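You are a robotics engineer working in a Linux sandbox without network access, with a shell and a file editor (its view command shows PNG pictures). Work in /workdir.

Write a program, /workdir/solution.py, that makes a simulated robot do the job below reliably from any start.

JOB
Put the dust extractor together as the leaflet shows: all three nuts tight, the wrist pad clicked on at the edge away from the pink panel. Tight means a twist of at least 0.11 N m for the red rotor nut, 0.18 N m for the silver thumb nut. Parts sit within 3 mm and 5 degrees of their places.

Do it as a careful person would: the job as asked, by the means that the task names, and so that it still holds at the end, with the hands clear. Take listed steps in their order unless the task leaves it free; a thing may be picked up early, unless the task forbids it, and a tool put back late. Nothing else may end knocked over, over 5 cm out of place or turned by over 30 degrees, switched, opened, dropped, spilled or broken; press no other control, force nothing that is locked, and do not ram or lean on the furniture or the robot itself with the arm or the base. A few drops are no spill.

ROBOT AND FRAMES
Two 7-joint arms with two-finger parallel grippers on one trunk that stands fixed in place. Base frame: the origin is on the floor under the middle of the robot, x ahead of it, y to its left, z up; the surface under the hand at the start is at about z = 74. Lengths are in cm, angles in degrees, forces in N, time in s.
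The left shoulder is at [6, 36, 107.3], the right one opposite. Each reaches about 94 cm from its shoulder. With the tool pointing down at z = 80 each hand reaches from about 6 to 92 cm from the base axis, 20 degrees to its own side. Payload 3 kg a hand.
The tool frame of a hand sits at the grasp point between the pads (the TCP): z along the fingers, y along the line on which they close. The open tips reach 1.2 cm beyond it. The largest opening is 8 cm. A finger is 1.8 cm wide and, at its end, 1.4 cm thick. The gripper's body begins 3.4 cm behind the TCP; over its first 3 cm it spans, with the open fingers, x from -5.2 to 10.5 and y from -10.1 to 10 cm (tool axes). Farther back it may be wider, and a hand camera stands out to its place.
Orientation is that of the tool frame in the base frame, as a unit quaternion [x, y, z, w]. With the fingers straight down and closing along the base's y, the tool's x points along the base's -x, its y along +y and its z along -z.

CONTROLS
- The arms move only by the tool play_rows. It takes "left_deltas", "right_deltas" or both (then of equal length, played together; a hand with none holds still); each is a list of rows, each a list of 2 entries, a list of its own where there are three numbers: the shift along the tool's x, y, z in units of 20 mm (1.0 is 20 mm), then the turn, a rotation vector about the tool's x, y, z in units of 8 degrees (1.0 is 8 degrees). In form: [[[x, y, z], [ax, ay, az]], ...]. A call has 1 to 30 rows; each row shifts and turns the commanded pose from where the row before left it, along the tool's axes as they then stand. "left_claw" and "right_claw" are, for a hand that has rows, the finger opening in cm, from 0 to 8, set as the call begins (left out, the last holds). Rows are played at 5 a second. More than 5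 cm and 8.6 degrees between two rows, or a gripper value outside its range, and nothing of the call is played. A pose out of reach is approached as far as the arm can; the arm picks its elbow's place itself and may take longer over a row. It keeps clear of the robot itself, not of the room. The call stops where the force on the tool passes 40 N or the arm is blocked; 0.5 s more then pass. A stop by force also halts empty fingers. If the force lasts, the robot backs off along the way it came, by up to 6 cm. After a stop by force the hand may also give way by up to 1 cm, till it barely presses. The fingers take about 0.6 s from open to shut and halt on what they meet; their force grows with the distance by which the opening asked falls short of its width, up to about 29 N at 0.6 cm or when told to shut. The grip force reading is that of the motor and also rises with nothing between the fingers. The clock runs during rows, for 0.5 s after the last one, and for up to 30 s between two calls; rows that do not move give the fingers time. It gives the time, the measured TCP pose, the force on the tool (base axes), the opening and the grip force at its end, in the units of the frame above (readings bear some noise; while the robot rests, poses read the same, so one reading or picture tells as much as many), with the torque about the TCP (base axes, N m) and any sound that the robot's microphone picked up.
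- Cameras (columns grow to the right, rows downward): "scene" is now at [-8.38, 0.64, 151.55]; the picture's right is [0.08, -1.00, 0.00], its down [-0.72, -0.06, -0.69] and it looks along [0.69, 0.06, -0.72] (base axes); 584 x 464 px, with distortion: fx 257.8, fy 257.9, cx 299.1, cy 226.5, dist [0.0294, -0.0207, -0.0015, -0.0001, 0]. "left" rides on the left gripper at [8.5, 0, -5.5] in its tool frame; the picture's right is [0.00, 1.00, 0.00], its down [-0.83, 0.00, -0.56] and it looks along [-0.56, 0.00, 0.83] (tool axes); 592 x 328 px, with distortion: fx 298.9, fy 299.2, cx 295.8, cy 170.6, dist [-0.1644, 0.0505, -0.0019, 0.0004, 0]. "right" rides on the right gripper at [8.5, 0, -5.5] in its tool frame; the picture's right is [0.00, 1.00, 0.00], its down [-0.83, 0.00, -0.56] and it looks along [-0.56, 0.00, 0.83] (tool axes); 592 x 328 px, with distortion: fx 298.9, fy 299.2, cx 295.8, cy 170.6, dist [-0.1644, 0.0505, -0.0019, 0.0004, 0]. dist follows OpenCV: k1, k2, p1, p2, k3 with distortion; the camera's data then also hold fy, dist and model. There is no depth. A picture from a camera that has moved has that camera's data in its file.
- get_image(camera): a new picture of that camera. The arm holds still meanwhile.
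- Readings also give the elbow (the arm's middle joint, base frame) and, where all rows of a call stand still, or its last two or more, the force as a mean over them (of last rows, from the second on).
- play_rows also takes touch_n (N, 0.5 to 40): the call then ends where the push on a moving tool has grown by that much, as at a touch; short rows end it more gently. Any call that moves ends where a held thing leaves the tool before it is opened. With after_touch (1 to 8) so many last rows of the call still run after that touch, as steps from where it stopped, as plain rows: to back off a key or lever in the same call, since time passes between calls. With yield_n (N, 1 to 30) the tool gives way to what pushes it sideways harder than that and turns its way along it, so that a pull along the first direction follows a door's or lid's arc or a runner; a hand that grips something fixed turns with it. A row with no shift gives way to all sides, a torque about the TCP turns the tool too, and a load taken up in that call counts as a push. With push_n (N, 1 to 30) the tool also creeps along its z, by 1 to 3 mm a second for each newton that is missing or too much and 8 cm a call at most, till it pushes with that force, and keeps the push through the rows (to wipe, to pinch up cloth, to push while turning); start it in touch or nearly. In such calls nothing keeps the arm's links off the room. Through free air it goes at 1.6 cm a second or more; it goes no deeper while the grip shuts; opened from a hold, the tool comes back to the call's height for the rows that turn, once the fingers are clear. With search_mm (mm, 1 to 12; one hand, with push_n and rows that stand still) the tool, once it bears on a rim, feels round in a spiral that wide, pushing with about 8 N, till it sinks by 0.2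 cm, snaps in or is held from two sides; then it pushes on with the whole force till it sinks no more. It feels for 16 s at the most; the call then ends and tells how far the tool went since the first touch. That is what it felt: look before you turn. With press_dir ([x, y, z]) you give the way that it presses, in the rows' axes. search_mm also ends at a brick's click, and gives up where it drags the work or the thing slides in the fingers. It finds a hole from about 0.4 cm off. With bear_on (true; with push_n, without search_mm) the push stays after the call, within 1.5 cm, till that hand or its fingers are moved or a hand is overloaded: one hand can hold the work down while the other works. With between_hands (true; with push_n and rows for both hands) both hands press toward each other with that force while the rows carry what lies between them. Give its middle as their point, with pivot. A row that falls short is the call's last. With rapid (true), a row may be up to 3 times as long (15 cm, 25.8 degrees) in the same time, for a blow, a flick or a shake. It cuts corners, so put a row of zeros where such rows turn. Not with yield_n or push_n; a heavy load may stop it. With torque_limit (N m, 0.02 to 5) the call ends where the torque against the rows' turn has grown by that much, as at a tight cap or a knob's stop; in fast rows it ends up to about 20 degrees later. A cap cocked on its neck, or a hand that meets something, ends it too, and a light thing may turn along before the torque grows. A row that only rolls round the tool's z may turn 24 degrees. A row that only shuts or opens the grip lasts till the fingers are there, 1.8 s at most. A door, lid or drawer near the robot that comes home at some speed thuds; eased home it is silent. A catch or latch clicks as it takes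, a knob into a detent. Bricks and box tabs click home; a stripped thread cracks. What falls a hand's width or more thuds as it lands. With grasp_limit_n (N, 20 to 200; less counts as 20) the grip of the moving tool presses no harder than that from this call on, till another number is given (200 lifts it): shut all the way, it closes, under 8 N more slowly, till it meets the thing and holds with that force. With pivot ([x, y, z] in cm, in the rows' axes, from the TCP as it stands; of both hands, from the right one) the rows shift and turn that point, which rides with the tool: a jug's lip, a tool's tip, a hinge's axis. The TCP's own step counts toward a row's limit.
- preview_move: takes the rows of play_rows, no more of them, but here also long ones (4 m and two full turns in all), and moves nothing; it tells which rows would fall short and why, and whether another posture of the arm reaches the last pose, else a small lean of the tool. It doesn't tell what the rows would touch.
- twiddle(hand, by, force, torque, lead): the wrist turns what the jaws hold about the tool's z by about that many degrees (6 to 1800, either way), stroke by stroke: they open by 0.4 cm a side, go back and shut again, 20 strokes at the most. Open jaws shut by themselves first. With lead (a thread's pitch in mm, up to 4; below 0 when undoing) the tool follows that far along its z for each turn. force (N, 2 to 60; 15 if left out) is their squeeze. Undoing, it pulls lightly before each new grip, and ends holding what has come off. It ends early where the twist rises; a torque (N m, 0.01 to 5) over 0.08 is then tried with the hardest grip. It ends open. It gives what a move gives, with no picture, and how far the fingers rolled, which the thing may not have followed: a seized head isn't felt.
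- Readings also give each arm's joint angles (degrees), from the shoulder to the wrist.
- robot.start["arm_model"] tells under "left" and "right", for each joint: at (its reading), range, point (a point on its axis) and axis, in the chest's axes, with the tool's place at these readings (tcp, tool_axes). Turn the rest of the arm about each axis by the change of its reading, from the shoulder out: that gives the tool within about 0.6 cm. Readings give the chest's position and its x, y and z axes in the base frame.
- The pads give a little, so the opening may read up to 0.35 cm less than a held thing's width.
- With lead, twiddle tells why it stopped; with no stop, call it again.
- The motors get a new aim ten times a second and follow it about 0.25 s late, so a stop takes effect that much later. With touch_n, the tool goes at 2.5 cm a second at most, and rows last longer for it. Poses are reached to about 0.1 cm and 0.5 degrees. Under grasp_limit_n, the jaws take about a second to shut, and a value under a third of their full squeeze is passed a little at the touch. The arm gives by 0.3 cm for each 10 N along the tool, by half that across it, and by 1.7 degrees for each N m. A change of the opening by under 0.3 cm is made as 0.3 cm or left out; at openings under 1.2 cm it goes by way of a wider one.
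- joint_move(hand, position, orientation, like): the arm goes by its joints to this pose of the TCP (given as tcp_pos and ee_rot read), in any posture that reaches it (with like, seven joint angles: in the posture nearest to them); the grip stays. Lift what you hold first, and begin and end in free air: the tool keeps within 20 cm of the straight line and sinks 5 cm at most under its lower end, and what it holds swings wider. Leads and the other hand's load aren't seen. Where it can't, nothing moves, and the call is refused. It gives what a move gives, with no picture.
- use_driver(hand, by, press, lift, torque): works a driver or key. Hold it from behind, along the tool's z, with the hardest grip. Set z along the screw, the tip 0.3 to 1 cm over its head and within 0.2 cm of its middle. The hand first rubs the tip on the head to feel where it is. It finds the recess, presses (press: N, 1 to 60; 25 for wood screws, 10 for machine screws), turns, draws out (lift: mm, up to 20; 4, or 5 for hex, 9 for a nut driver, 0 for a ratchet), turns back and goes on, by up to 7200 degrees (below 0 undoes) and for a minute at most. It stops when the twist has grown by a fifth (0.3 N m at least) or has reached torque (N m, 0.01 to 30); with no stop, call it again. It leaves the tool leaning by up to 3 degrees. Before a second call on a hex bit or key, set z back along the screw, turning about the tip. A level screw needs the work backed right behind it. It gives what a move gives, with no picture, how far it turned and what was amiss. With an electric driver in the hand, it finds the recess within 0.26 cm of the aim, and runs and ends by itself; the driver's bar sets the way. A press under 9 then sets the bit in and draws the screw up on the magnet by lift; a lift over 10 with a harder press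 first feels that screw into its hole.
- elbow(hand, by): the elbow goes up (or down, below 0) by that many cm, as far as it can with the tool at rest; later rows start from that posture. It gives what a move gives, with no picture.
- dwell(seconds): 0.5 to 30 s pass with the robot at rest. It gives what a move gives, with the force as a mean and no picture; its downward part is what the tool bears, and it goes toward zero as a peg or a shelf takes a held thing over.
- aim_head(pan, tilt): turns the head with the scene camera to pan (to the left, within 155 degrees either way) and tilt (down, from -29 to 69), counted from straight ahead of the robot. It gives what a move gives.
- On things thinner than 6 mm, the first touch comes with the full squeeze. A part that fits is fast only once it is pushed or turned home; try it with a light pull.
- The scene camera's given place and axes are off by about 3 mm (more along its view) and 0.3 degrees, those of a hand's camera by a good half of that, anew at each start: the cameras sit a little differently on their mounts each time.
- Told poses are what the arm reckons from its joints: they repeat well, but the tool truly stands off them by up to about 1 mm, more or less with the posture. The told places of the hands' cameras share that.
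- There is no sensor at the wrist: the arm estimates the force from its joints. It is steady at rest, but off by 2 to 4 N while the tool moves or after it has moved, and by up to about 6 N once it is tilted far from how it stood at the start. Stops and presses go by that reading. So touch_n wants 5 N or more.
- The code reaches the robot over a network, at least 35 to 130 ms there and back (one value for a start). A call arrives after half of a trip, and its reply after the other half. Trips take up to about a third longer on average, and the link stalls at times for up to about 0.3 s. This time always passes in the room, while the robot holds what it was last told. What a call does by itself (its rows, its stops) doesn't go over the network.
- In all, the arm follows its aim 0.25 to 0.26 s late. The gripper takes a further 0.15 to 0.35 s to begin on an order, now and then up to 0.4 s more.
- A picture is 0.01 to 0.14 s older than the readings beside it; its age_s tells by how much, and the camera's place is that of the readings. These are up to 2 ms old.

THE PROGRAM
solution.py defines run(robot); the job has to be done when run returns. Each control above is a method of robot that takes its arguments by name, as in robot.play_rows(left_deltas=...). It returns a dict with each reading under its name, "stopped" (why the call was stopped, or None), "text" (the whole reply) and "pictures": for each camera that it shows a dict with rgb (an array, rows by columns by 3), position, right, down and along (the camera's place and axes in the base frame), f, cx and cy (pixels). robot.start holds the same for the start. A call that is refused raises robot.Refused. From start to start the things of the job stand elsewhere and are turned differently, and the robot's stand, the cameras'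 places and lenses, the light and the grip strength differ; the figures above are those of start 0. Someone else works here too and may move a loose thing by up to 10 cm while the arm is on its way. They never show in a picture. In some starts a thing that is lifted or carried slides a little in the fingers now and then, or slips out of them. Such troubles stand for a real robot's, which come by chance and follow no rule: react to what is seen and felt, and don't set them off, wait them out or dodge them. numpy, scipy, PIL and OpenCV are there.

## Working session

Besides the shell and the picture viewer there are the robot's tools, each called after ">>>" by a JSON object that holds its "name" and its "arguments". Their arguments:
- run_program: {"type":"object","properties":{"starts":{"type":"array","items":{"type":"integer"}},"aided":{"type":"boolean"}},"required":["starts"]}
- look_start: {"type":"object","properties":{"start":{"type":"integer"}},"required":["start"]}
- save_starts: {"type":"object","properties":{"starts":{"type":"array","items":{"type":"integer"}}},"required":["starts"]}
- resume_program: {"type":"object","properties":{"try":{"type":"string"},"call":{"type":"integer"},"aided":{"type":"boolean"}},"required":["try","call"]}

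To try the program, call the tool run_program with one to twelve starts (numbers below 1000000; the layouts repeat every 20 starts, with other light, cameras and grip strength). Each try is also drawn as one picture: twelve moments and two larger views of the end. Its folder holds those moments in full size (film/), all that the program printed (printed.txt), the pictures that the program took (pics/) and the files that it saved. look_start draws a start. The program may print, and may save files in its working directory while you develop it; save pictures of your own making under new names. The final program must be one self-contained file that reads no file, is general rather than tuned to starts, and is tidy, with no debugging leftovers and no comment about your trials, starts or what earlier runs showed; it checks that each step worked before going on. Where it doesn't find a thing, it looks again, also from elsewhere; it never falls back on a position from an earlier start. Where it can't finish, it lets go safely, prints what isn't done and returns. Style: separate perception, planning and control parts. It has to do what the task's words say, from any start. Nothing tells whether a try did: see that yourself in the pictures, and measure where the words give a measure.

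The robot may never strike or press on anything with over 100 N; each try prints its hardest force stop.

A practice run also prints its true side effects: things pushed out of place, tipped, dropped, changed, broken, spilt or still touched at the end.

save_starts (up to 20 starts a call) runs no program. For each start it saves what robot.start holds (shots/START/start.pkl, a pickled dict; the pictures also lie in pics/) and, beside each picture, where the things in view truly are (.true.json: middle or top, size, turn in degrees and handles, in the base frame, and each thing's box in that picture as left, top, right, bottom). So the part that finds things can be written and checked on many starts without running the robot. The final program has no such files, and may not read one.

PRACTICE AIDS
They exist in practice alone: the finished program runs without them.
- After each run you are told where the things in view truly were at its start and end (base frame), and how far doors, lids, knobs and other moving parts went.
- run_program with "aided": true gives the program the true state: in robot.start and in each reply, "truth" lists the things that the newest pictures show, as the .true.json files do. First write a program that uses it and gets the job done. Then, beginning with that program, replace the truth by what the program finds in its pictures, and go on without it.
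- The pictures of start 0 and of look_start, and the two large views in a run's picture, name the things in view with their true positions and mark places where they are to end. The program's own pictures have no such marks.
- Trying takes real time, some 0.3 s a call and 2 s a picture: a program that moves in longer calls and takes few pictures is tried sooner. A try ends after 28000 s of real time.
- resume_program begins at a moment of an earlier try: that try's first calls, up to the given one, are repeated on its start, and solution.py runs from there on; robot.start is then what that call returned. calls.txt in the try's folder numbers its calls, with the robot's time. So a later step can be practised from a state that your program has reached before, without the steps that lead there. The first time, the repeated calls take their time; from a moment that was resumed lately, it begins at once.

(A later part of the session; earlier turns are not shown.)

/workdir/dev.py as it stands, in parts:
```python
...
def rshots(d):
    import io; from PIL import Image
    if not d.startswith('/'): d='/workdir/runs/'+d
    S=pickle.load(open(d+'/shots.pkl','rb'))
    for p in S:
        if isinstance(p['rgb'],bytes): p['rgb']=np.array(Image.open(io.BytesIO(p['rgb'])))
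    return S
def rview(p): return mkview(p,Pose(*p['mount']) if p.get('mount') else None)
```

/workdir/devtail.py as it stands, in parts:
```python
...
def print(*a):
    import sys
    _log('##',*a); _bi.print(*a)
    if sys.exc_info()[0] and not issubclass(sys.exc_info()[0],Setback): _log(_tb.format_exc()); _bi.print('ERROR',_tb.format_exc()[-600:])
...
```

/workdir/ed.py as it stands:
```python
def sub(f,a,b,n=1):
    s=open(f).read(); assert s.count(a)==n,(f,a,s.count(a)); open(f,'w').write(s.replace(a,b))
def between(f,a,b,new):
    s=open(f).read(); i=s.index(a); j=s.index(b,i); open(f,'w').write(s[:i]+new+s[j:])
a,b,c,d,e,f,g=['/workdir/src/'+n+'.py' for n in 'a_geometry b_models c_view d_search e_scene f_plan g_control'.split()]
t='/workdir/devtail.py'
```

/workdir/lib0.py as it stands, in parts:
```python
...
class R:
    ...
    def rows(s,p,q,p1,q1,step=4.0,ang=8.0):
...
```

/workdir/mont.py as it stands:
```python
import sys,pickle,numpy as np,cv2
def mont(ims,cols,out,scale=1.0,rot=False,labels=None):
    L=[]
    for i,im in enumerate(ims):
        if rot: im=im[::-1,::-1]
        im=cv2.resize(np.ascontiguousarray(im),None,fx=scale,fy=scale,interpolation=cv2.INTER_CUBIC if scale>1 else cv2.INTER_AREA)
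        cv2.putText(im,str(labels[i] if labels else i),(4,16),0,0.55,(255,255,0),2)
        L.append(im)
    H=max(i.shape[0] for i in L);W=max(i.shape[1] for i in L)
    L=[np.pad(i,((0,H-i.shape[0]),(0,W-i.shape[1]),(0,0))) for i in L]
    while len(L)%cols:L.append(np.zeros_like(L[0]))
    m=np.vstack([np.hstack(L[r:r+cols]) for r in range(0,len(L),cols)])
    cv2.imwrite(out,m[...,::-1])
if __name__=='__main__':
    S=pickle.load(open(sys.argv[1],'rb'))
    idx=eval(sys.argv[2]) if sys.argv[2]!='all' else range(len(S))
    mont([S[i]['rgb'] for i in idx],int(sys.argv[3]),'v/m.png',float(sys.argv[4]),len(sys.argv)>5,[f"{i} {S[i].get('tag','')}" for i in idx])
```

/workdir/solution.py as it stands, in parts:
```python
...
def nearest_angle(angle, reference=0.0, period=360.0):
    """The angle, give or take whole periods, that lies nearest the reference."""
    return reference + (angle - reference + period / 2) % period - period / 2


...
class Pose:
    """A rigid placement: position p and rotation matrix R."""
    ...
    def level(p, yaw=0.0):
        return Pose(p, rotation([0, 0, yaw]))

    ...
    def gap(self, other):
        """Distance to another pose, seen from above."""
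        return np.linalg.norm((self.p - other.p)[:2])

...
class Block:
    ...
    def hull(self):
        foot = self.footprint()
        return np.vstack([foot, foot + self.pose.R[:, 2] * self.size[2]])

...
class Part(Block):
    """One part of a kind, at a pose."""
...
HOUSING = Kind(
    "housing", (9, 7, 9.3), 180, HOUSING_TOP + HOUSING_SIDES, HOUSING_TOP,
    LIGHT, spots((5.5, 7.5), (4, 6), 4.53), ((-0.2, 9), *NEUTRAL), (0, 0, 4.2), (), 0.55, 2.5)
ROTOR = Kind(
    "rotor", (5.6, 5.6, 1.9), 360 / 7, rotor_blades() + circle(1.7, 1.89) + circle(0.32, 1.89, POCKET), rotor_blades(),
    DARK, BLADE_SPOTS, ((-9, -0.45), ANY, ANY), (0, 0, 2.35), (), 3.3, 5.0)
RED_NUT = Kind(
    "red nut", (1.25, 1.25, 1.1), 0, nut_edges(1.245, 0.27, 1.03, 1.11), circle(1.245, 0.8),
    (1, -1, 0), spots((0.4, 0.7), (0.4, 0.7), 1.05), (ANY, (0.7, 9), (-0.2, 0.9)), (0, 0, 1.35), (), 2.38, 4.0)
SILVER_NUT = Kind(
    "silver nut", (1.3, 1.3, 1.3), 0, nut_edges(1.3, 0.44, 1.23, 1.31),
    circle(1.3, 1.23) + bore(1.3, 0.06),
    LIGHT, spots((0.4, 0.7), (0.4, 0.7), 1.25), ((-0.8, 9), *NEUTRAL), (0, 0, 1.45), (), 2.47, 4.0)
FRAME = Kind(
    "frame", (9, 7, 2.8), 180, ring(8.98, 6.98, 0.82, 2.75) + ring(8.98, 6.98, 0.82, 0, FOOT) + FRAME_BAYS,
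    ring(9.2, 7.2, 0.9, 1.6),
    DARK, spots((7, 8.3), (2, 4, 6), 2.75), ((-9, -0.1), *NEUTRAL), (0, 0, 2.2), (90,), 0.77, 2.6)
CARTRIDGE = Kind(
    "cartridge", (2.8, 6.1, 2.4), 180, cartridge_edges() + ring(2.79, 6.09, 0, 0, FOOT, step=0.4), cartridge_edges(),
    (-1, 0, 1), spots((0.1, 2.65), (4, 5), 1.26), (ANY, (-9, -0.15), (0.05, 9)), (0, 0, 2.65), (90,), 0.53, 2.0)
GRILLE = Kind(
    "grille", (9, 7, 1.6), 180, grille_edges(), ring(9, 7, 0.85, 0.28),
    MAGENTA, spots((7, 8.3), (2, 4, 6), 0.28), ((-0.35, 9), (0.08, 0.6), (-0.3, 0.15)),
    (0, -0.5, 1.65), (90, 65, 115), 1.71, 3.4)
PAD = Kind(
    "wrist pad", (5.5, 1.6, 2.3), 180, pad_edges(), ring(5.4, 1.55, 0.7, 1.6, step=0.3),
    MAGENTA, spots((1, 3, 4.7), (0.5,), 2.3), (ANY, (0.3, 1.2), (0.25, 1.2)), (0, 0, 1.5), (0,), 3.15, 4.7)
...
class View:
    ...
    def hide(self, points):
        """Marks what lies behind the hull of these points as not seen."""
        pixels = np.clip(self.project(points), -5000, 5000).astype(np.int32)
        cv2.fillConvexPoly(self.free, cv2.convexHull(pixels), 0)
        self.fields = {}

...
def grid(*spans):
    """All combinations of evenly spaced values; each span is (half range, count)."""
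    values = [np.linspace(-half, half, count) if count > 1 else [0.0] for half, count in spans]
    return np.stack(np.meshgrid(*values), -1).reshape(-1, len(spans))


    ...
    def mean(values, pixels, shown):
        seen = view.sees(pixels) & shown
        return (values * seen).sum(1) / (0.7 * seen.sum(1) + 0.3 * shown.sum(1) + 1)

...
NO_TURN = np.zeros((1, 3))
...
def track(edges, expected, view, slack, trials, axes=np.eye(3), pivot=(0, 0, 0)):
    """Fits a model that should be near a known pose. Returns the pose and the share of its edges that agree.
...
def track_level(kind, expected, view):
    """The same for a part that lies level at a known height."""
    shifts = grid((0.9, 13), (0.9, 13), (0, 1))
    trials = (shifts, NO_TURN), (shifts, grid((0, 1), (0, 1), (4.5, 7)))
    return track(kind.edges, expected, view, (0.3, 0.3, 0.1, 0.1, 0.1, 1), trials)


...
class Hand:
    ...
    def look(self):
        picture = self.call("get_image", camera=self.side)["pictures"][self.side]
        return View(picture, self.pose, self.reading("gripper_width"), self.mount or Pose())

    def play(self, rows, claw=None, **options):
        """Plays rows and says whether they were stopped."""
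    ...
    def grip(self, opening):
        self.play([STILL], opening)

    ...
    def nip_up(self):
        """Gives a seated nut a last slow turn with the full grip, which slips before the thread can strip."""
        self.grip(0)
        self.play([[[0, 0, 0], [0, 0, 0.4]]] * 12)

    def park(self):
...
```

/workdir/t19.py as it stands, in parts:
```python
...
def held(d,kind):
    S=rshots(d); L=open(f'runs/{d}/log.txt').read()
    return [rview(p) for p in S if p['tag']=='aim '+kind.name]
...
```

View /workdir/v/818.png

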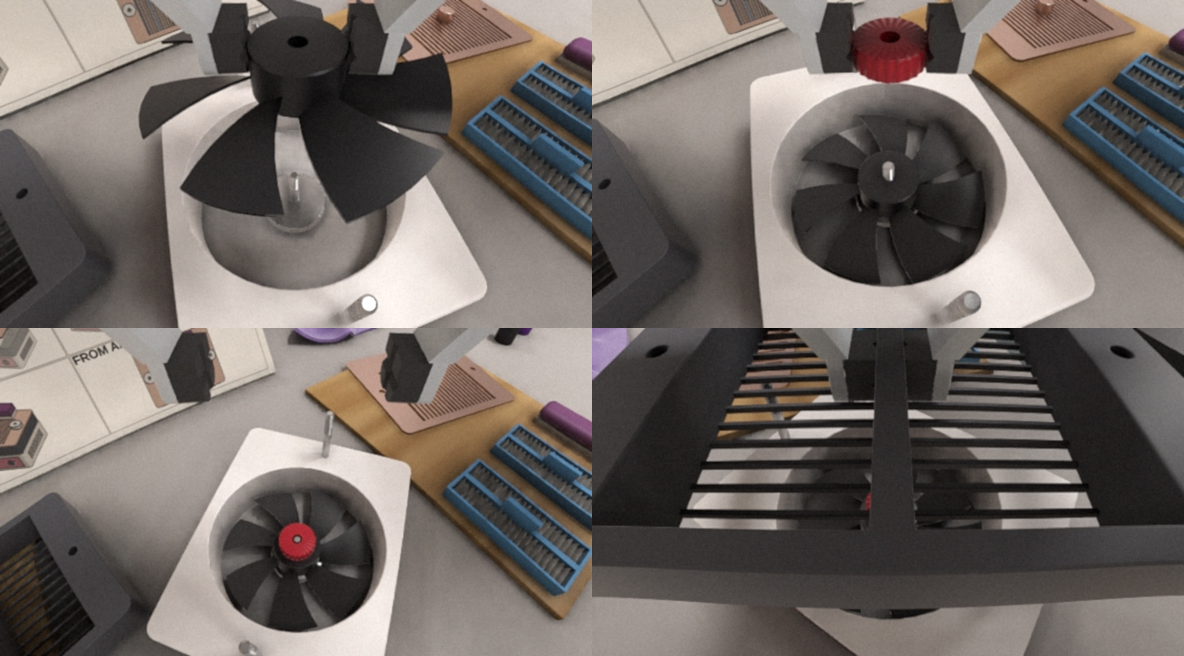

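```bash
cd /workdir && export OMP_NUM_THREADS=1 OPENBLAS_NUM_THREADS=1 && python3 - <<'EOF'
from ed import *
sub(g,'''        """Gives a seated nut a last slow turn with the full grip, which slips before the thread can strip."""
        self.grip(0)
        self.play([[[0, 0, 0], [0, 0, 0.4]]] * 12)
''','''        """Gives a seated nut a last turn with the full grip: a short one, since the housing may turn along."""
        self.grip(0)
        self.play([[[0, 0, 0], [0, 0, 0.4]]] * 5)
''')
sub(e,'grid((0, 1), (0, 1), (4.5, 7)))','grid((0, 1), (0, 1), (18, 25)))')
EOF
cat > t34.py <<'EOF'
from dev import *
import time
def old(kind,expected,view):
    shifts=grid((0.9,13),(0.9,13),(0,1))
    return track(kind.edges,expected,view,(0.3,0.3,0.1,0.1,0.1,1),((shifts,NO_TURN),(shifts,grid((0,1),(0,1),(4.5,7)))))
rng=np.random.default_rng(1); rows=[]; tt=[]
for d in sorted(glob.glob('runs/05[01]_start*')+glob.glob('runs/048_start*'))[int(sys.argv[1])::2]:
    if '705' in d: continue
    L=open(d+'/log.txt').read().split('\n'); S=rshots(d[5:]); shot=None; held=None
    for l in L:
        m=re.search(r'shot (\d+) (.*)',l)
        if m: shot,tag,held=int(m[1]),m[2],None
        m=re.search(r'track_held (\D+) \((\S+) (\S+) (\S+) y(\S+) t',l)
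        if m: held=Part({k.name:k for k in (ROTOR,RED_NUT,SILVER_NUT,FRAME,CARTRIDGE,GRILLE,PAD)}[m[1]],Pose.level([float(x) for x in m.groups()[1:4]],float(m[5])))
        m=re.search(r'track_level (\S+) \((\S+) (\S+) (\S+) y(\S+) t\S+ (\S+)',l)
        if m and float(m[6])>0.4:
            k={'housing':HOUSING,'frame':FRAME,'grille':GRILLE}[m[1]]; T=Pose.level([float(x) for x in m.groups()[1:4]],float(m[5]))
            v=rview(S[shot])
            if held: v.hide(held.hull())
            err=lambda p:(p.gap(T),abs(nearest_angle(p.yaw-T.yaw)))
            E=T@Pose.level([*rng.normal(0,0.2,2),0],rng.normal(0,1)); t0=time.process_time(); n=track_level(k,E,v); tt.append(time.process_time()-t0); o=old(k,E,v)
            r=[k is HOUSING,*err(o[0]),*err(n[0])]
            if k is HOUSING and tag=='look_down':
                E=T@Pose.level((0,0,0),rng.uniform(7,18)); r+=[err(old(k,E,v)[0])[1],err(track_level(k,E,v)[0])[1]]
            else: r+=[np.nan]*2
            rows.append(r)
R=np.array(rows,float); bad=lambda i:int(((R[:,i]>0.15)|(R[:,i+1]>1)).sum())
print(len(R),'small offsets: wrong old',bad(1),'new',bad(3),'| turned 7-18 deg:',int(np.isfinite(R[:,5]).sum()),'wrong old',int((R[:,5]>1).sum()),'new',int((R[:,6]>1).sum()),'| time %.2f s'%np.mean(tt))
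EOF
time (timeout 400 python3 t34.py 0 & timeout 400 python3 t34.py 1; wait); ./mk final; awk 'length>120' solution.py | wc -l
```

```text
252 small offsets: wrong old 0 new 0 | turned 7-18 deg: 32 wrong old 21 new 0 | time 0.05 s
272 small offsets: wrong old 1 new 1 | turned 7-18 deg: 44 wrong old 25 new 0 | time 0.05 s
0
real	0m31.042s
user	0m58.722s
sys	0m0.408s
```

```bash
cd /workdir && cp solution.py old/final_055.py && cp -r src old/src_v8 && grep -c "_log\|pickle\|open(" solution.py; python3 -m pyflakes solution.py
```

```text
0
python3.13: No module named pyflakes
```

>>> {"name": "run_program", "arguments": {"starts": [818,900,901,903,904,905,906,907,908,909,911,918]}}

```text
start 818: the program ran to its end; ended at 867 s after 458 calls; force stops 0; side effects: none; picture: runs/055_start818/film.png
truly, at the start (base frame, cm): extractor housing middle [60.9, -4.8, 78.6], turned 160.0 degrees; extractor rotor middle [45.4, 19.8, 75.7], turned -129.0 degrees; filter frame middle [68.8, 16.8, 76.2], turned 102.0 degrees; filter cartridge middle [51.6, -21.8, 76.0], turned -90.0 degrees; filter cartridge middle [51.6, -30.6, 76.0], turned -90.0 degrees; extractor grille middle [69.2, -32.3, 75.6], turned -104.0 degrees; red rotor nut middle [46.8, 36.5, 75.1], turned 108.0 degrees; silver thumb nut middle [53.1, 32.5, 75.4], turned -90.0 degrees; silver thumb nut middle [63.3, 33.1, 75.4], turned -28.0 degrees; wrist pad middle [51.6, -38.8, 75.9], turned 0.0 degrees; filter board middle [60.6, -30.0, 74.4], turned -90.0 degrees; rotor board middle [60.6, 25.0, 74.4], turned -90.0 degrees
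truly, at the end (base frame, cm): extractor housing middle [61.0, -4.8, 78.6], turned 158.0 degrees; filter frame middle [61.0, -4.8, 80.0], turned -22.0 degrees; filter cartridge middle [64.1, -5.9, 80.1], turned -22.0 degrees; filter cartridge middle [58.1, -3.5, 80.1], turned -22.0 degrees; extractor grille middle [61.0, -4.7, 82.2], turned 158.0 degrees; silver thumb nut middle [68.0, -7.6, 82.3], turned -149.0 degrees; silver thumb nut middle [53.9, -1.9, 82.3], turned -91.0 degrees; wrist pad middle [59.1, -9.5, 82.9], turned -22.0 degrees; filter board middle [60.6, -30.0, 74.4], turned -90.0 degrees; rotor board middle [60.6, 25.0, 74.4], turned -90.0 degrees; black powder jar middle [69.6, -54.0, 76.1], turned -90.0 degrees; yellow powder jar middle [76.1, -54.0, 76.1], turned -90.0 degrees; purple powder jar middle [69.6, -60.5, 76.1], turned -90.0 degrees; beige powder jar middle [76.1, -60.5, 76.1], turned -90.0 degrees; door lever middle [18.8, 62.2, 102.1], turned to -0.0 degrees (shut 0.0, open 40.0); green lacquer bottle middle [82.6, -54.0, 77.4], turned -90.0 degrees
truly, parts that move: door lever turns from 0 (shut) to 40 (open) degrees: -0 at the start, -0 to -0 on the way, -0 at the end
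red nut: it leans and is laid flat first
silver nut: it has moved
The extractor is assembled.

start 900: the program ran to its end; ended at 784 s after 426 calls; force stops 0; side effects: none; picture: runs/055_start900/film.png
truly, at the start (base frame, cm): extractor housing middle [73.3, 4.3, 78.6], turned -1.0 degrees; extractor rotor middle [52.2, 28.0, 75.7], turned 28.0 degrees; filter frame middle [73.2, 34.7, 76.2], turned -92.0 degrees; filter cartridge middle [55.7, -10.0, 76.0], turned -179.0 degrees; filter cartridge middle [56.6, -20.6, 76.0], turned -90.0 degrees; extractor grille middle [76.7, -19.7, 75.6], turned -113.0 degrees; red rotor nut middle [49.6, 40.6, 75.3], turned 105.0 degrees; silver thumb nut middle [57.9, 42.7, 75.4], turned -92.0 degrees; silver thumb nut middle [63.1, 45.8, 75.4], turned 10.0 degrees; wrist pad middle [56.6, -28.8, 75.9], turned 0.0 degrees; filter board middle [65.6, -20.0, 74.4], turned -90.0 degrees; rotor board middle [65.2, 34.9, 74.4], turned -92.0 degrees
truly, at the end (base frame, cm): extractor housing middle [67.6, 5.4, 78.6], turned -6.0 degrees; filter frame middle [67.6, 5.4, 80.0], turned 174.0 degrees; filter cartridge middle [64.4, 5.7, 80.1], turned 175.0 degrees; filter cartridge middle [70.9, 5.1, 80.1], turned -6.0 degrees; extractor grille middle [67.7, 5.3, 82.2], turned -6.0 degrees; silver thumb nut middle [75.2, 4.7, 82.3], turned -141.0 degrees; silver thumb nut middle [60.0, 6.1, 82.3], turned -55.0 degrees; wrist pad middle [68.2, 10.5, 82.9], turned -6.0 degrees; rotor board middle [65.2, 34.9, 74.4], turned -92.0 degrees; filter board middle [65.6, -20.0, 74.4], turned -90.0 degrees; black powder jar middle [74.6, -44.0, 76.1], turned -90.0 degrees; purple powder jar middle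 [74.6, -50.5, 76.1], turned -90.0 degrees; yellow powder jar middle [81.1, -44.0, 76.1], turned -90.0 degrees; beige powder jar middle [81.1, -50.5, 76.1], turned -90.0 degrees; green lacquer bottle middle [87.6, -44.0, 77.4], turned -90.0 degrees
truly, parts that move: door lever turns from 0 (shut) to 40 (open) degrees: -0 at the start, -0 to -0 on the way, -0 at the end
The extractor is assembled.

start 901: the program ran to its end; ended at 773 s after 418 calls; force stops 0; side effects: none; picture: runs/055_start901/film.png
truly, at the start (base frame, cm): extractor housing middle [64.1, 0.0, 78.6], turned -9.0 degrees; extractor rotor middle [56.1, 16.6, 75.7], turned 91.0 degrees; filter frame middle [73.9, 24.2, 76.2], turned -87.0 degrees; filter cartridge middle [55.8, -21.1, 76.0], turned -87.0 degrees; filter cartridge middle [56.3, -29.9, 76.0], turned -87.0 degrees; extractor grille middle [73.6, -23.5, 75.6], turned -90.0 degrees; red rotor nut middle [50.1, 32.8, 75.3], turned -54.0 degrees; silver thumb nut middle [58.1, 30.9, 75.4], turned -87.0 degrees; silver thumb nut middle [63.6, 31.2, 75.4], turned -87.0 degrees; wrist pad middle [60.6, -39.5, 75.9], turned -105.0 degrees; rotor board middle [65.9, 23.8, 74.4], turned -87.0 degrees; filter board middle [65.2, -28.8, 74.4], turned -87.0 degrees; door lever middle [23.8, 62.2, 102.1], turned to -0.0 degrees (shut 0.0, open 40.0)
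truly, at the end (base frame, cm): extractor housing middle [64.0, 0.1, 78.6], turned -11.0 degrees; filter frame middle [64.0, 0.0, 80.0], turned 169.0 degrees; filter cartridge middle [60.8, 0.5, 80.1], turned -11.0 degrees; filter cartridge middle [67.4, -0.6, 80.1], turned -10.0 degrees; extractor grille middle [64.0, 0.1, 82.2], turned -11.0 degrees; silver thumb nut middle [71.5, -1.3, 82.3], turned -143.0 degrees; silver thumb nut middle [56.5, 1.5, 82.3], turned -147.0 degrees; wrist pad middle [65.0, 5.2, 82.9], turned 169.0 degrees; filter board middle [65.2, -28.8, 74.4], turned -87.0 degrees; rotor board middle [65.9, 23.8, 74.4], turned -87.0 degrees; black powder jar middle [74.6, -54.0, 76.1], turned -90.0 degrees; door lever middle [23.8, 62.2, 102.1], turned to -0.0 degrees (shut 0.0, open 40.0); purple powder jar middle [74.6, -60.5, 76.1], turned -90.0 degrees; yellow powder jar middle [81.1, -54.0, 76.1], turned -90.0 degrees
truly, parts that move: door lever turns from 0 (shut) to 40 (open) degrees: -0 at the start, -0 to -0 on the way, -0 at the end
The extractor is assembled.

start 903: the program ran to its end; ended at 834 s after 454 calls; force stops 0; side effects: none; picture: runs/055_start903/film.png
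truly, at the start (base frame, cm): extractor housing middle [62.9, -1.5, 78.6], turned 5.0 degrees; extractor rotor middle [46.6, 21.5, 75.7], turned -90.0 degrees; filter frame middle [63.6, 25.0, 76.2], turned -90.0 degrees; filter cartridge middle [46.5, -22.0, 76.0], turned -88.0 degrees; filter cartridge middle [46.7, -30.8, 76.0], turned -88.0 degrees; extractor grille middle [69.4, -32.2, 75.6], turned -93.0 degrees; red rotor nut middle [40.5, 32.2, 75.3], turned 123.0 degrees; silver thumb nut middle [48.1, 32.5, 75.4], turned -90.0 degrees; silver thumb nut middle [52.8, 36.6, 75.1], turned -32.0 degrees; wrist pad middle [46.9, -39.0, 75.9], turned 2.0 degrees; rotor board middle [55.6, 25.0, 74.4], turned -90.0 degrees; filter board middle [55.7, -29.9, 74.4], turned -88.0 degrees; dust extractor leaflet middle [86.4, 12.2, 87.3], turned -91.0 degrees
truly, at the end (base frame, cm): extractor housing middle [57.2, -1.6, 78.6], turned 3.0 degrees; filter frame middle [57.3, -1.6, 80.0], turned -177.0 degrees; filter cartridge middle [54.0, -1.9, 80.1], turned 2.0 degrees; filter cartridge middle [60.7, -1.5, 80.1], turned 3.0 degrees; extractor grille middle [57.2, -1.6, 82.2], turned 3.0 degrees; silver thumb nut middle [64.8, -1.2, 82.3], turned -146.0 degrees; silver thumb nut middle [49.6, -2.0, 82.3], turned -58.0 degrees; wrist pad middle [56.9, 3.6, 82.9], turned 3.0 degrees; filter board middle [55.7, -29.9, 74.4], turned -88.0 degrees; rotor board middle [55.6, 24.9, 74.4], turned -90.0 degrees; black powder jar middle [64.6, -54.0, 76.1], turned -90.0 degrees; yellow powder jar middle [71.1, -54.0, 76.1], turned -90.0 degrees; purple powder jar middle [64.6, -60.5, 76.1], turned -90.0 degrees; green lacquer bottle middle [77.6, -54.0, 77.4], turned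 -90.0 degrees; beige powder jar middle [71.1, -60.5, 76.1], turned -90.0 degrees; orange lacquer bottle middle [77.6, -60.5, 77.4], turned -90.0 degrees
silver nut: it leans and is laid flat first
The extractor is assembled.

start 904: the program ran to its end; ended at 810 s after 424 calls; force stops 0; side effects: none; picture: runs/055_start904/film.png
truly, at the start (base frame, cm): extractor housing middle [68.1, -9.6, 78.6], turned -136.0 degrees; extractor rotor middle [51.1, 10.1, 75.7], turned 177.0 degrees; filter frame middle [73.6, 20.0, 76.2], turned -90.0 degrees; filter cartridge middle [56.6, -26.8, 76.0], turned -90.0 degrees; filter cartridge middle [56.6, -35.6, 76.0], turned -90.0 degrees; extractor grille middle [77.0, -38.2, 75.6], turned 1.0 degrees; red rotor nut middle [50.4, 21.5, 75.3], turned -112.0 degrees; silver thumb nut middle [58.1, 27.5, 75.4], turned -90.0 degrees; silver thumb nut middle [63.6, 27.5, 75.4], turned -90.0 degrees; wrist pad middle [56.6, -43.8, 75.9], turned 0.0 degrees; rotor board middle [65.6, 20.0, 74.4], turned -90.0 degrees; filter board middle [65.6, -35.0, 74.4], turned -90.0 degrees; door lever middle [23.8, 57.2, 102.1], turned to -0.0 degrees (shut 0.0, open 40.0)
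truly, at the end (base frame, cm): extractor housing middle [66.2, -8.8, 78.6], turned -141.0 degrees; filter frame middle [66.2, -8.7, 80.0], turned -141.0 degrees; filter cartridge middle [68.7, -6.7, 80.1], turned -141.0 degrees; filter cartridge middle [63.7, -10.9, 80.1], turned -141.0 degrees; extractor grille middle [66.1, -8.8, 82.2], turned -141.0 degrees; silver thumb nut middle [60.2, -13.6, 82.3], turned -153.0 degrees; silver thumb nut middle [72.1, -4.0, 82.3], turned -144.0 degrees; wrist pad middle [69.4, -12.8, 82.9], turned 39.0 degrees; filter board middle [65.6, -35.0, 74.4], turned -90.0 degrees; rotor board middle [65.6, 20.0, 74.4], turned -90.0 degrees; door lever middle [23.8, 57.2, 102.1], turned to -0.0 degrees (shut 0.0, open 40.0); black powder jar middle [74.6, -59.0, 76.1], turned -90.0 degrees; yellow powder jar middle [81.1, -59.0, 76.1], turned -90.0 degrees; purple powder jar middle [74.6, -65.5, 76.1], turned -90.0 degrees
truly, parts that move: door lever turns from 0 (shut) to 40 (open) degrees: -0 at the start, -0 to -0 on the way, -0 at the end
The extractor is assembled.

start 905: the program ran to its end; ended at 819 s after 425 calls; force stops 0; side effects: none; picture: runs/055_start905/film.png
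truly, at the start (base frame, cm): extractor housing middle [74.4, 2.6, 78.6], turned -93.0 degrees; extractor rotor middle [56.8, 21.1, 75.7], turned -150.0 degrees; filter frame middle [73.4, 29.6, 76.2], turned -90.0 degrees; filter cartridge middle [56.0, -15.4, 76.0], turned -100.0 degrees; filter cartridge middle [56.6, -25.6, 76.0], turned -90.0 degrees; extractor grille middle [73.6, -25.0, 75.6], turned -90.0 degrees; red rotor nut middle [49.3, 37.5, 75.3], turned -143.0 degrees; silver thumb nut middle [58.0, 37.3, 75.4], turned -90.0 degrees; silver thumb nut middle [62.3, 40.3, 75.4], turned -126.0 degrees; wrist pad middle [56.6, -33.8, 75.9], turned 0.0 degrees; rotor board middle [65.4, 29.7, 74.4], turned -90.0 degrees; filter board middle [65.6, -25.0, 74.4], turned -90.0 degrees
truly, at the end (base frame, cm): extractor housing middle [68.5, 0.8, 78.6], turned -95.0 degrees; filter frame middle [68.6, 0.8, 80.0], turned -95.0 degrees; filter cartridge middle [68.3, -2.4, 80.1], turned -95.0 degrees; filter cartridge middle [68.8, 4.1, 80.1], turned -95.0 degrees; extractor grille middle [68.6, 0.7, 82.2], turned -95.0 degrees; silver thumb nut middle [67.9, -6.8, 82.3], turned -150.0 degrees; silver thumb nut middle [69.2, 8.4, 82.3], turned 169.0 degrees; wrist pad middle [73.7, 0.3, 82.9], turned 85.0 degrees; rotor board middle [65.4, 29.7, 74.4], turned -90.0 degrees; filter board middle [65.6, -25.0, 74.4], turned -90.0 degrees; black powder jar middle [74.6, -49.0, 76.1], turned -90.0 degrees; purple powder jar middle [74.6, -55.5, 76.1], turned -90.0 degrees; yellow powder jar middle [81.1, -49.0, 76.1], turned -90.0 degrees; door lever middle [23.8, 67.2, 102.1], turned to -0.0 degrees (shut 0.0, open 40.0); beige powder jar middle [81.1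, -55.5, 76.1], turned -90.0 degrees; green lacquer bottle middle [87.6, -49.0, 77.4], turned -90.0 degrees
truly, parts that move: door lever turns from 0 (shut) to 40 (open) degrees: -0 at the start, -0 to -0 on the way, -0 at the end
The extractor is assembled.

start 906: the program ran to its end; ended at 876 s after 477 calls; force stops 0; side effects: none; picture: runs/055_start906/film.png
truly, at the start (base frame, cm): extractor housing middle [70.3, -8.9, 78.6], turned 92.0 degrees; extractor rotor middle [50.3, 13.5, 75.7], turned -136.0 degrees; filter frame middle [73.6, 20.0, 76.2], turned -90.0 degrees; filter cartridge middle [58.4, -27.4, 76.0], turned -88.0 degrees; filter cartridge middle [56.6, -35.6, 76.0], turned -90.0 degrees; extractor grille middle [73.6, -35.0, 75.6], turned -90.0 degrees; red rotor nut middle [49.3, 26.0, 75.3], turned 63.0 degrees; silver thumb nut middle [58.1, 27.5, 75.4], turned -90.0 degrees; silver thumb nut middle [63.6, 27.5, 75.4], turned -90.0 degrees; wrist pad middle [56.6, -43.8, 75.9], turned 0.0 degrees; rotor board middle [65.6, 20.0, 74.4], turned -90.0 degrees; filter board middle [65.6, -35.0, 74.4], turned -90.0 degrees; door lever middle [23.8, 57.2, 102.1], turned to -0.0 degrees (shut 0.0, open 40.0)
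truly, at the end (base frame, cm): extractor housing middle [65.6, -5.4, 78.6], turned 92.0 degrees; filter frame middle [65.7, -5.3, 80.0], turned -88.0 degrees; filter cartridge middle [65.7, -8.7, 80.1], turned -88.0 degrees; filter cartridge middle [65.6, -2.1, 80.1], turned -88.0 degrees; extractor grille middle [65.7, -5.3, 82.2], turned 92.0 degrees; silver thumb nut middle [65.4, 2.2, 82.3], turned -140.0 degrees; silver thumb nut middle [65.9, -13.0, 82.3], turned -153.0 degrees; wrist pad middle [60.5, -5.5, 82.9], turned 92.0 degrees; filter board middle [65.6, -35.0, 74.4], turned -90.0 degrees; rotor board middle [65.6, 20.0, 74.4], turned -90.0 degrees; door lever middle [23.8, 57.2, 102.1], turned to -0.0 degrees (shut 0.0, open 40.0); black powder jar middle [74.6, -59.0, 76.1], turned -90.0 degrees; yellow powder jar middle [81.1, -59.0, 76.1], turned -90.0 degrees; purple powder jar middle [74.6, -65.5, 76.1], turned -90.0 degrees
truly, parts that move: door lever turns from 0 (shut) to 40 (open) degrees: -0 at the start, -0 to -0 on the way, -0 at the end
frame: it has moved
silver nut: the left hand was stopped: stopped in row 7 (left hand): the held thing left the tool; the commanded pose is now the measured one
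silver nut: the left hand was stopped: stopped in row 4 (left hand): the held thing left the tool; the commanded pose is now the measured one
The extractor is assembled.

start 907: the program ran to its end; ended at 865 s after 447 calls; force stops 0; side effects: none; picture: runs/055_start907/film.png
truly, at the start (base frame, cm): extractor housing middle [68.0, -7.9, 78.6], turned -178.0 degrees; extractor rotor middle [57.6, 12.9, 75.7], turned 76.0 degrees; filter frame middle [73.3, 17.7, 76.2], turned -91.0 degrees; filter cartridge middle [56.3, -24.0, 76.0], turned 170.0 degrees; filter cartridge middle [56.8, -35.4, 76.0], turned -89.0 degrees; extractor grille middle [76.2, -38.4, 75.6], turned 3.0 degrees; red rotor nut middle [53.5, 29.6, 75.0], turned 10.0 degrees; silver thumb nut middle [57.9, 25.4, 75.4], turned -91.0 degrees; silver thumb nut middle [63.4, 25.4, 75.4], turned -91.0 degrees; wrist pad middle [57.0, -43.6, 75.9], turned 1.0 degrees; rotor board middle [65.3, 17.8, 74.4], turned -91.0 degrees; filter board middle [65.8, -34.6, 74.4], turned -89.0 degrees; dust extractor leaflet middle [96.5, 4.3, 87.3], turned -96.0 degrees
truly, at the end (base frame, cm): extractor housing middle [63.0, -5.9, 78.6], turned 180.0 degrees; filter frame middle [63.0, -5.9, 80.0], turned 180.0 degrees; filter cartridge middle [66.3, -5.9, 80.1], turned 179.0 degrees; filter cartridge middle [59.8, -5.9, 80.1], turned 0.0 degrees; extractor grille middle [63.0, -5.9, 82.2], turned 180.0 degrees; silver thumb nut middle [55.4, -5.9, 82.3], turned -152.0 degrees; silver thumb nut middle [70.6, -5.9, 82.3], turned -146.0 degrees; wrist pad middle [63.0, -11.1, 82.9], turned 0.0 degrees; filter board middle [65.8, -34.6, 74.4], turned -89.0 degrees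; rotor board middle [65.9, 17.7, 74.4], turned -91.0 degrees; door lever middle [23.8, 57.2, 102.1], turned to -0.0 degrees (shut 0.0, open 40.0); black powder jar middle [74.6, -59.0, 76.1], turned -90.0 degrees; yellow powder jar middle [81.1, -59.0, 76.1], turned -90.0 degrees; purple powder jar middle [74.6, -65.5, 76.1], turned -90.0 degrees
truly, parts that move: door lever turns from 0 (shut) to 40 (open) degrees: -0 at the start, -0 to -0 on the way, -0 at the end
red nut: it leans and is laid flat first
The extractor is assembled.

start 908: the program ran to its end; ended at 951 s after 516 calls; force stops 0; side effects: none; picture: runs/055_start908/film.png
truly, at the start (base frame, cm): extractor housing middle [52.2, 3.8, 78.6], turned -54.0 degrees; extractor rotor middle [37.7, 27.3, 75.7], turned 128.0 degrees; filter frame middle [58.3, 30.1, 76.2], turned -92.0 degrees; filter cartridge middle [42.2, -15.1, 76.0], turned -91.0 degrees; filter cartridge middle [42.5, -25.1, 76.0], turned -80.0 degrees; extractor grille middle [59.0, -23.6, 75.6], turned -91.0 degrees; red rotor nut middle [34.1, 42.1, 75.1], turned 144.0 degrees; silver thumb nut middle [43.0, 38.1, 75.4], turned -92.0 degrees; silver thumb nut middle [48.5, 37.9, 75.4], turned -92.0 degrees; wrist pad middle [41.8, -32.1, 75.9], turned -1.0 degrees; rotor board middle [50.3, 30.4, 74.4], turned -92.0 degrees; dust extractor leaflet middle [84.8, 7.6, 87.3], turned -101.0 degrees; filter board middle [51.0, -23.4, 74.4], turned -91.0 degrees; purple towel middle [85.1, -28.6, 76.1], its own corners [[92.0, -26.6, 74.3], [87.4, -18.3, 74.3], [76.8, -18.9, 76.6], [75.4, -43.6, 75.3]], 32% lying open
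truly, at the end (base frame, cm): extractor housing middle [52.1, 3.8, 78.6], turned -56.0 degrees; filter frame middle [52.0, 3.9, 80.0], turned -56.0 degrees; filter cartridge middle [53.8, 1.1, 80.1], turned -56.0 degrees; filter cartridge middle [50.2, 6.6, 80.1], turned -56.0 degrees; extractor grille middle [52.1, 3.9, 82.2], turned -56.0 degrees; silver thumb nut middle [47.9, 10.2, 82.3], turned -148.0 degrees; silver thumb nut middle [56.3, -2.5, 82.3], turned -168.0 degrees; wrist pad middle [56.4, 6.8, 82.9], turned 124.0 degrees; rotor board middle [50.4, 30.4, 74.4], turned -92.0 degrees; black powder jar middle [59.6, -49.0, 76.1], turned -90.0 degrees; filter board middle [51.0, -23.4, 74.4], turned -91.0 degrees; yellow powder jar middle [66.1, -49.0, 76.1], turned -90.0 degrees; purple powder jar middle [59.6, -55.5, 76.1], turned -90.0 degrees; green lacquer bottle middle [72.6, -49.0, 77.4], turned -90.0 degrees; beige powder jar middle [66.1, -55.5, 76.1], turned -90.0 degrees; orange lacquer bottle middle [72.6, -55.5, 77.4], turned -90.0 degrees
rotor: the left hand was stopped: stopped in row 5 (left hand): the held thing left the tool; the commanded pose is now the measured one
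red nut: it leans and is laid flat first
cartridge: a call was refused: it found no way there; nothing moved
grille: it has moved
The extractor is assembled.

start 909: the program ran to its end; ended at 773 s after 424 calls; force stops 0; side effects: none; picture: runs/055_start909/film.png
truly, at the start (base frame, cm): extractor housing middle [67.2, 2.6, 78.6], turned 90.0 degrees; extractor rotor middle [59.6, 24.7, 75.7], turned -2.0 degrees; filter frame middle [78.6, 30.0, 76.2], turned -90.0 degrees; filter cartridge middle [62.7, -15.7, 76.0], turned -91.0 degrees; filter cartridge middle [62.6, -24.5, 76.0], turned -91.0 degrees; extractor grille middle [81.9, -26.7, 75.6], turned 88.0 degrees; red rotor nut middle [55.5, 37.5, 75.3], turned 135.0 degrees; silver thumb nut middle [63.1, 37.5, 75.4], turned -90.0 degrees; silver thumb nut middle [68.6, 37.5, 75.4], turned -90.0 degrees; wrist pad middle [67.3, -34.4, 75.9], turned 45.0 degrees; rotor board middle [70.6, 30.0, 74.4], turned -90.0 degrees; door lever middle [28.9, 67.2, 102.1], turned to -0.0 degrees (shut 0.0, open 40.0); filter board middle [71.6, -24.1, 74.4], turned -91.0 degrees
truly, at the end (base frame, cm): extractor housing middle [67.2, 4.4, 78.6], turned 88.0 degrees; filter frame middle [67.1, 4.5, 80.0], turned -92.0 degrees; filter cartridge middle [67.3, 7.8, 80.1], turned -92.0 degrees; filter cartridge middle [67.0, 1.2, 80.1], turned -93.0 degrees; extractor grille middle [67.1, 4.5, 82.2], turned 88.0 degrees; red rotor nut middle [67.2, 4.4, 77.9], turned 82.0 degrees; silver thumb nut middle [67.5, 12.0, 82.3], turned -137.0 degrees; silver thumb nut middle [66.8, -3.2, 82.3], turned -145.0 degrees; wrist pad middle [61.9, 4.7, 82.9], turned 88.0 degrees; rotor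 board middle [70.6, 30.0, 74.4], turned -90.0 degrees; filter board middle [71.6, -24.1, 74.4], turned -91.0 degrees; black powder jar middle [79.6, -49.0, 76.1], turned -90.0 degrees; door lever middle [28.9, 67.2, 102.1], turned to -0.0 degrees (shut 0.0, open 40.0); purple powder jar middle [79.6, -55.5, 76.1], turned -90.0 degrees; yellow powder jar middle [86.1, -49.0, 76.1], turned -90.0 degrees
truly, parts that move: door lever turns from 0 (shut) to 40 (open) degrees: -0 at the start, -0 to -0 on the way, -0 at the end
The extractor is assembled.

start 911: the program ran to its end; ended at 922 s after 478 calls; force stops 0; side effects: none; picture: runs/055_start911/film.png
truly, at the start (base frame, cm): extractor housing middle [73.6, -5.8, 78.6], turned -92.0 degrees; extractor rotor middle [59.3, 13.5, 75.7], turned -139.0 degrees; filter frame middle [78.7, 19.3, 76.2], turned -92.0 degrees; filter cartridge middle [62.0, -23.7, 76.0], turned -31.0 degrees; filter cartridge middle [60.9, -35.7, 76.0], turned -88.0 degrees; extractor grille middle [80.7, -38.2, 75.6], turned -70.0 degrees; red rotor nut middle [55.9, 25.3, 75.3], turned 17.0 degrees; silver thumb nut middle [63.4, 27.2, 75.4], turned -92.0 degrees; silver thumb nut middle [68.0, 31.2, 75.1], turned -121.0 degrees; wrist pad middle [63.6, -45.0, 75.9], turned -134.0 degrees; filter board middle [69.8, -34.8, 74.4], turned -88.0 degrees; door lever middle [28.8, 57.2, 102.1], turned to -0.0 degrees (shut 0.0, open 40.0); rotor board middle [70.7, 19.5, 74.4], turned -92.0 degrees
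truly, at the end (base frame, cm): extractor housing middle [66.7, -3.8, 78.6], turned -93.0 degrees; filter frame middle [66.8, -3.8, 80.0], turned -93.0 degrees; filter cartridge middle [66.9, -0.5, 80.1], turned -93.0 degrees; filter cartridge middle [66.5, -7.1, 80.1], turned -93.0 degrees; extractor grille middle [66.7, -3.8, 82.2], turned -93.0 degrees; silver thumb nut middle [66.3, -11.3, 82.3], turned -153.0 degrees; silver thumb nut middle [67.1, 3.8, 82.3], turned -83.0 degrees; wrist pad middle [71.9, -4.0, 82.9], turned -93.0 degrees; filter board middle [69.8, -34.8, 74.4], turned -88.0 degrees; door lever middle [28.8, 57.2, 102.1], turned to -0.0 degrees (shut 0.0, open 40.0); rotor board middle [70.7, 19.5, 74.4], turned -92.0 degrees; black powder jar middle [79.6, -59.0, 76.1], turned -90.0 degrees
truly, parts that move: door lever turns from 0 (shut) to 40 (open) degrees: -0 at the start, -0 to -0 on the way, -0 at the end
cartridge: it has moved
silver nut: the left hand was stopped: stopped in row 5 (left hand): the arm was blocked; the commanded pose is now the measured one
silver nut: it leans and is laid flat first
The extractor is assembled.

start 918: the program ran to its end; ended at 834 s after 438 calls; force stops 0; side effects: none; picture: runs/055_start918/film.png
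truly, at the start (base frame, cm): extractor housing middle [60.9, -4.8, 78.6], turned 160.0 degrees; extractor rotor middle [45.4, 19.8, 75.7], turned -129.0 degrees; filter frame middle [68.8, 16.8, 76.2], turned 102.0 degrees; filter cartridge middle [51.6, -21.8, 76.0], turned -90.0 degrees; filter cartridge middle [51.6, -30.6, 76.0], turned -90.0 degrees; extractor grille middle [69.2, -32.3, 75.6], turned -104.0 degrees; red rotor nut middle [46.8, 36.5, 75.1], turned 108.0 degrees; silver thumb nut middle [53.1, 32.5, 75.4], turned -90.0 degrees; silver thumb nut middle [63.3, 33.1, 75.4], turned -28.0 degrees; wrist pad middle [51.6, -38.8, 75.9], turned 0.0 degrees; filter board middle [60.6, -30.0, 74.4], turned -90.0 degrees; rotor board middle [60.6, 25.0, 74.4], turned -90.0 degrees; door lever middle [18.8, 62.2, 102.1], turned to -0.0 degrees (shut 0.0, open 40.0)
truly, at the end (base frame, cm): extractor housing middle [60.8, -4.6, 78.6], turned 159.0 degrees; filter frame middle [60.9, -4.6, 80.0], turned -21.0 degrees; filter cartridge middle [64.0, -5.9, 80.1], turned -21.0 degrees; filter cartridge middle [57.9, -3.5, 80.1], turned -21.0 degrees; extractor grille middle [60.9, -4.6, 82.2], turned 159.0 degrees; silver thumb nut middle [67.9, -7.4, 82.3], turned -149.0 degrees; silver thumb nut middle [53.8, -1.9, 82.3], turned -93.0 degrees; wrist pad middle [59.0, -9.4, 82.9], turned -21.0 degrees; filter board middle [60.6, -30.0, 74.4], turned -90.0 degrees; rotor board middle [60.6, 25.0, 74.4], turned -90.0 degrees; black powder jar middle [69.6, -54.0, 76.1], turned -90.0 degrees; yellow powder jar middle [76.1, -54.0, 76.1], turned -90.0 degrees; purple powder jar middle [69.6, -60.5, 76.1], turned -90.0 degrees; beige powder jar middle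 [76.1, -60.5, 76.1], turned -90.0 degrees; door lever middle [18.8, 62.2, 102.1], turned to -0.0 degrees (shut 0.0, open 40.0); green lacquer bottle middle [82.6, -54.0, 77.4], turned -90.0 degrees
truly, parts that move: door lever turns from 0 (shut) to 40 (open) degrees: -0 at the start, -0 to -0 on the way, -0 at the end
red nut: it leans and is laid flat first
The extractor is assembled.
```

```bash
cd /workdir && cmp solution.py runs/055_start911/solution.py && echo "solution.py is the file that ran" && python3 - <<'EOF'
import numpy as np
# end truths of run 055: housing, frame, 2 cartridges, grille, 2 silver nuts, pad as x, y, yaw
E={818:"61.0 -4.8 158 61.0 -4.8 -22 64.1 -5.9 -22 58.1 -3.5 -22 61.0 -4.7 158 68.0 -7.6 0 53.9 -1.9 0 59.1 -9.5 -22",
900:"67.6 5.4 -6 67.6 5.4 174 64.4 5.7 175 70.9 5.1 -6 67.7 5.3 -6 75.2 4.7 0 60.0 6.1 0 68.2 10.5 -6",
901:"64.0 0.1 -11 64.0 0.0 169 60.8 0.5 -11 67.4 -0.6 -10 64.0 0.1 -11 71.5 -1.3 0 56.5 1.5 0 65.0 5.2 169",
903:"57.2 -1.6 3 57.3 -1.6 -177 54.0 -1.9 2 60.7 -1.5 3 57.2 -1.6 3 64.8 -1.2 0 49.6 -2.0 0 56.9 3.6 3",
904:"66.2 -8.8 -141 66.2 -8.7 -141 68.7 -6.7 -141 63.7 -10.9 -141 66.1 -8.8 -141 60.2 -13.6 0 72.1 -4.0 0 69.4 -12.8 39",
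905:"68.5 0.8 -95 68.6 0.8 -95 68.3 -2.4 -95 68.8 4.1 -95 68.6 0.7 -95 67.9 -6.8 0 69.2 8.4 0 73.7 0.3 85",
906:"65.6 -5.4 92 65.7 -5.3 -88 65.7 -8.7 -88 65.6 -2.1 -88 65.7 -5.3 92 65.4 2.2 0 65.9 -13.0 0 60.5 -5.5 92",
907:"63.0 -5.9 180 63.0 -5.9 180 66.3 -5.9 179 59.8 -5.9 0 63.0 -5.9 180 55.4 -5.9 0 70.6 -5.9 0 63.0 -11.1 0",
908:"52.1 3.8 -56 52.0 3.9 -56 53.8 1.1 -56 50.2 6.6 -56 52.1 3.9 -56 47.9 10.2 0 56.3 -2.5 0 56.4 6.8 124",
909:"67.2 4.4 88 67.1 4.5 -92 67.3 7.8 -92 67.0 1.2 -93 67.1 4.5 88 67.5 12.0 0 66.8 -3.2 0 61.9 4.7 88",
911:"66.7 -3.8 -93 66.8 -3.8 -93 66.9 -0.5 -93 66.5 -7.1 -93 66.7 -3.8 -93 66.3 -11.3 0 67.1 3.8 0 71.9 -4.0 -93",
918:"60.8 -4.6 159 60.9 -4.6 -21 64.0 -5.9 -21 57.9 -3.5 -21 60.9 -4.6 159 67.9 -7.4 0 53.8 -1.9 0 59.0 -9.4 -21"}
W=np.array([[0,0],[3.3,0],[3.3,0],[0,0],[7.6,0],[7.6,0],[0,5.2]])
for s,t in E.items():
    a=np.array(t.split(),float).reshape(-1,3); h=np.radians(a[0,2]); R=np.array([[np.cos(h),-np.sin(h)],[np.sin(h),np.cos(h)]])
    L=(a[1:,:2]-a[0,:2])@R; L[:,0]=abs(L[:,0]); y=(a[[1,2,3,4,7],2]-a[0,2]+90)%180-90
    print(s,'worst offset %.1f mm, worst turn %.0f deg, grille turn %.0f'%(10*np.linalg.norm(L-W,axis=1).max(),abs(y).max(),(a[4,2]-a[0,2]+180)%360-180))
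EOF
grep -n "get_image\|twiddle\|joint_move\|elbow" runs/055_start911/calls.txt | sed -n '/twiddle/,$p' | awk '{printf "%s/%s/%s ",$1,$2,$4}' | sed 's/[0-9]*://g; s/get_image/img/g'; echo; ls runs/055_start911/pics | grep png | tail -26 | tr '\n' ' '; ls runs/055_start911/film
```

```text
solution.py is the file that ran
818 worst offset 1.7 mm, worst turn 0 deg, grille turn 0
900 worst offset 1.4 mm, worst turn 1 deg, grille turn 0
901 worst offset 2.3 mm, worst turn 1 deg, grille turn 0
903 worst offset 2.2 mm, worst turn 1 deg, grille turn 0
904 worst offset 1.0 mm, worst turn 0 deg, grille turn 0
905 worst offset 1.4 mm, worst turn 0 deg, grille turn 0
906 worst offset 1.4 mm, worst turn 0 deg, grille turn 0
907 worst offset 1.0 mm, worst turn 1 deg, grille turn 0
908 worst offset 1.5 mm, worst turn 0 deg, grille turn 0
909 worst offset 1.6 mm, worst turn 1 deg, grille turn 0
911 worst offset 1.0 mm, worst turn 0 deg, grille turn 0
918 worst offset 2.0 mm, worst turn 0 deg, grille turn 0
171/319.6/twiddle 178/328.4/img 180/332.6/img 182/335.8/img 185/340.0/img 192/353.1/img 198/364.4/img 201/371.1/img 203/374.2/img 206/377.8/img 213/391.6/img 219/401.6/img 221/405.1/img 223/408.3/img 226/411.5/img 229/417.7/img 231/420.9/img 234/424.0/img 236/426.6/img 238/428.7/img 240/431.3/img 243/440.8/img 250/455.2/img 257/466.1/img 259/468.5/img 261/471.4/img 263/474.6/img 266/477.9/img 273/492.1/img 279/500.9/img 282/507.0/img 284/510.2/img 287/515.1/img 294/529.9/img 341/636.3/twiddle 348/645.8/img 350/649.3/img 352/652.5/img 354/655.8/img 356/658.4/img 358/660.5/img 360/663.1/img 365/686.4/img 367/689.6/img 369/692.9/img 371/695.5/img 373/697.6/img 375/700.2/img 378/714.7/img 390/744.3/img 392/747.4/img 395/752.5/img 402/766.0/img 447/869.8/twiddle 454/879.5/img 457/884.9/img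 459/888.0/img 462/891.2/img 469/906.2/img 477/918.5/img 
327_left.png 335_left.png 393_left.png 395_left.png 397_left.png 399_left.png 401_left.png 403_left.png 405_left.png 411_left.png 413_left.png 415_left.png 417_left.png 419_left.png 421_left.png 424_left.png 437_left.png 439_left.png 442_left.png 450_left.png 504_left.png 507_right.png 510_right.png 513_right.png 520_right.png 528_right.png 00_0s.png
01_39s.png
02_91s.png
03_131s.png
04_165s.png
05_232s.png
06_287s.png
07_400s.png
08_496s.png
09_682s.png
10_799s.png
11_922s.png
```

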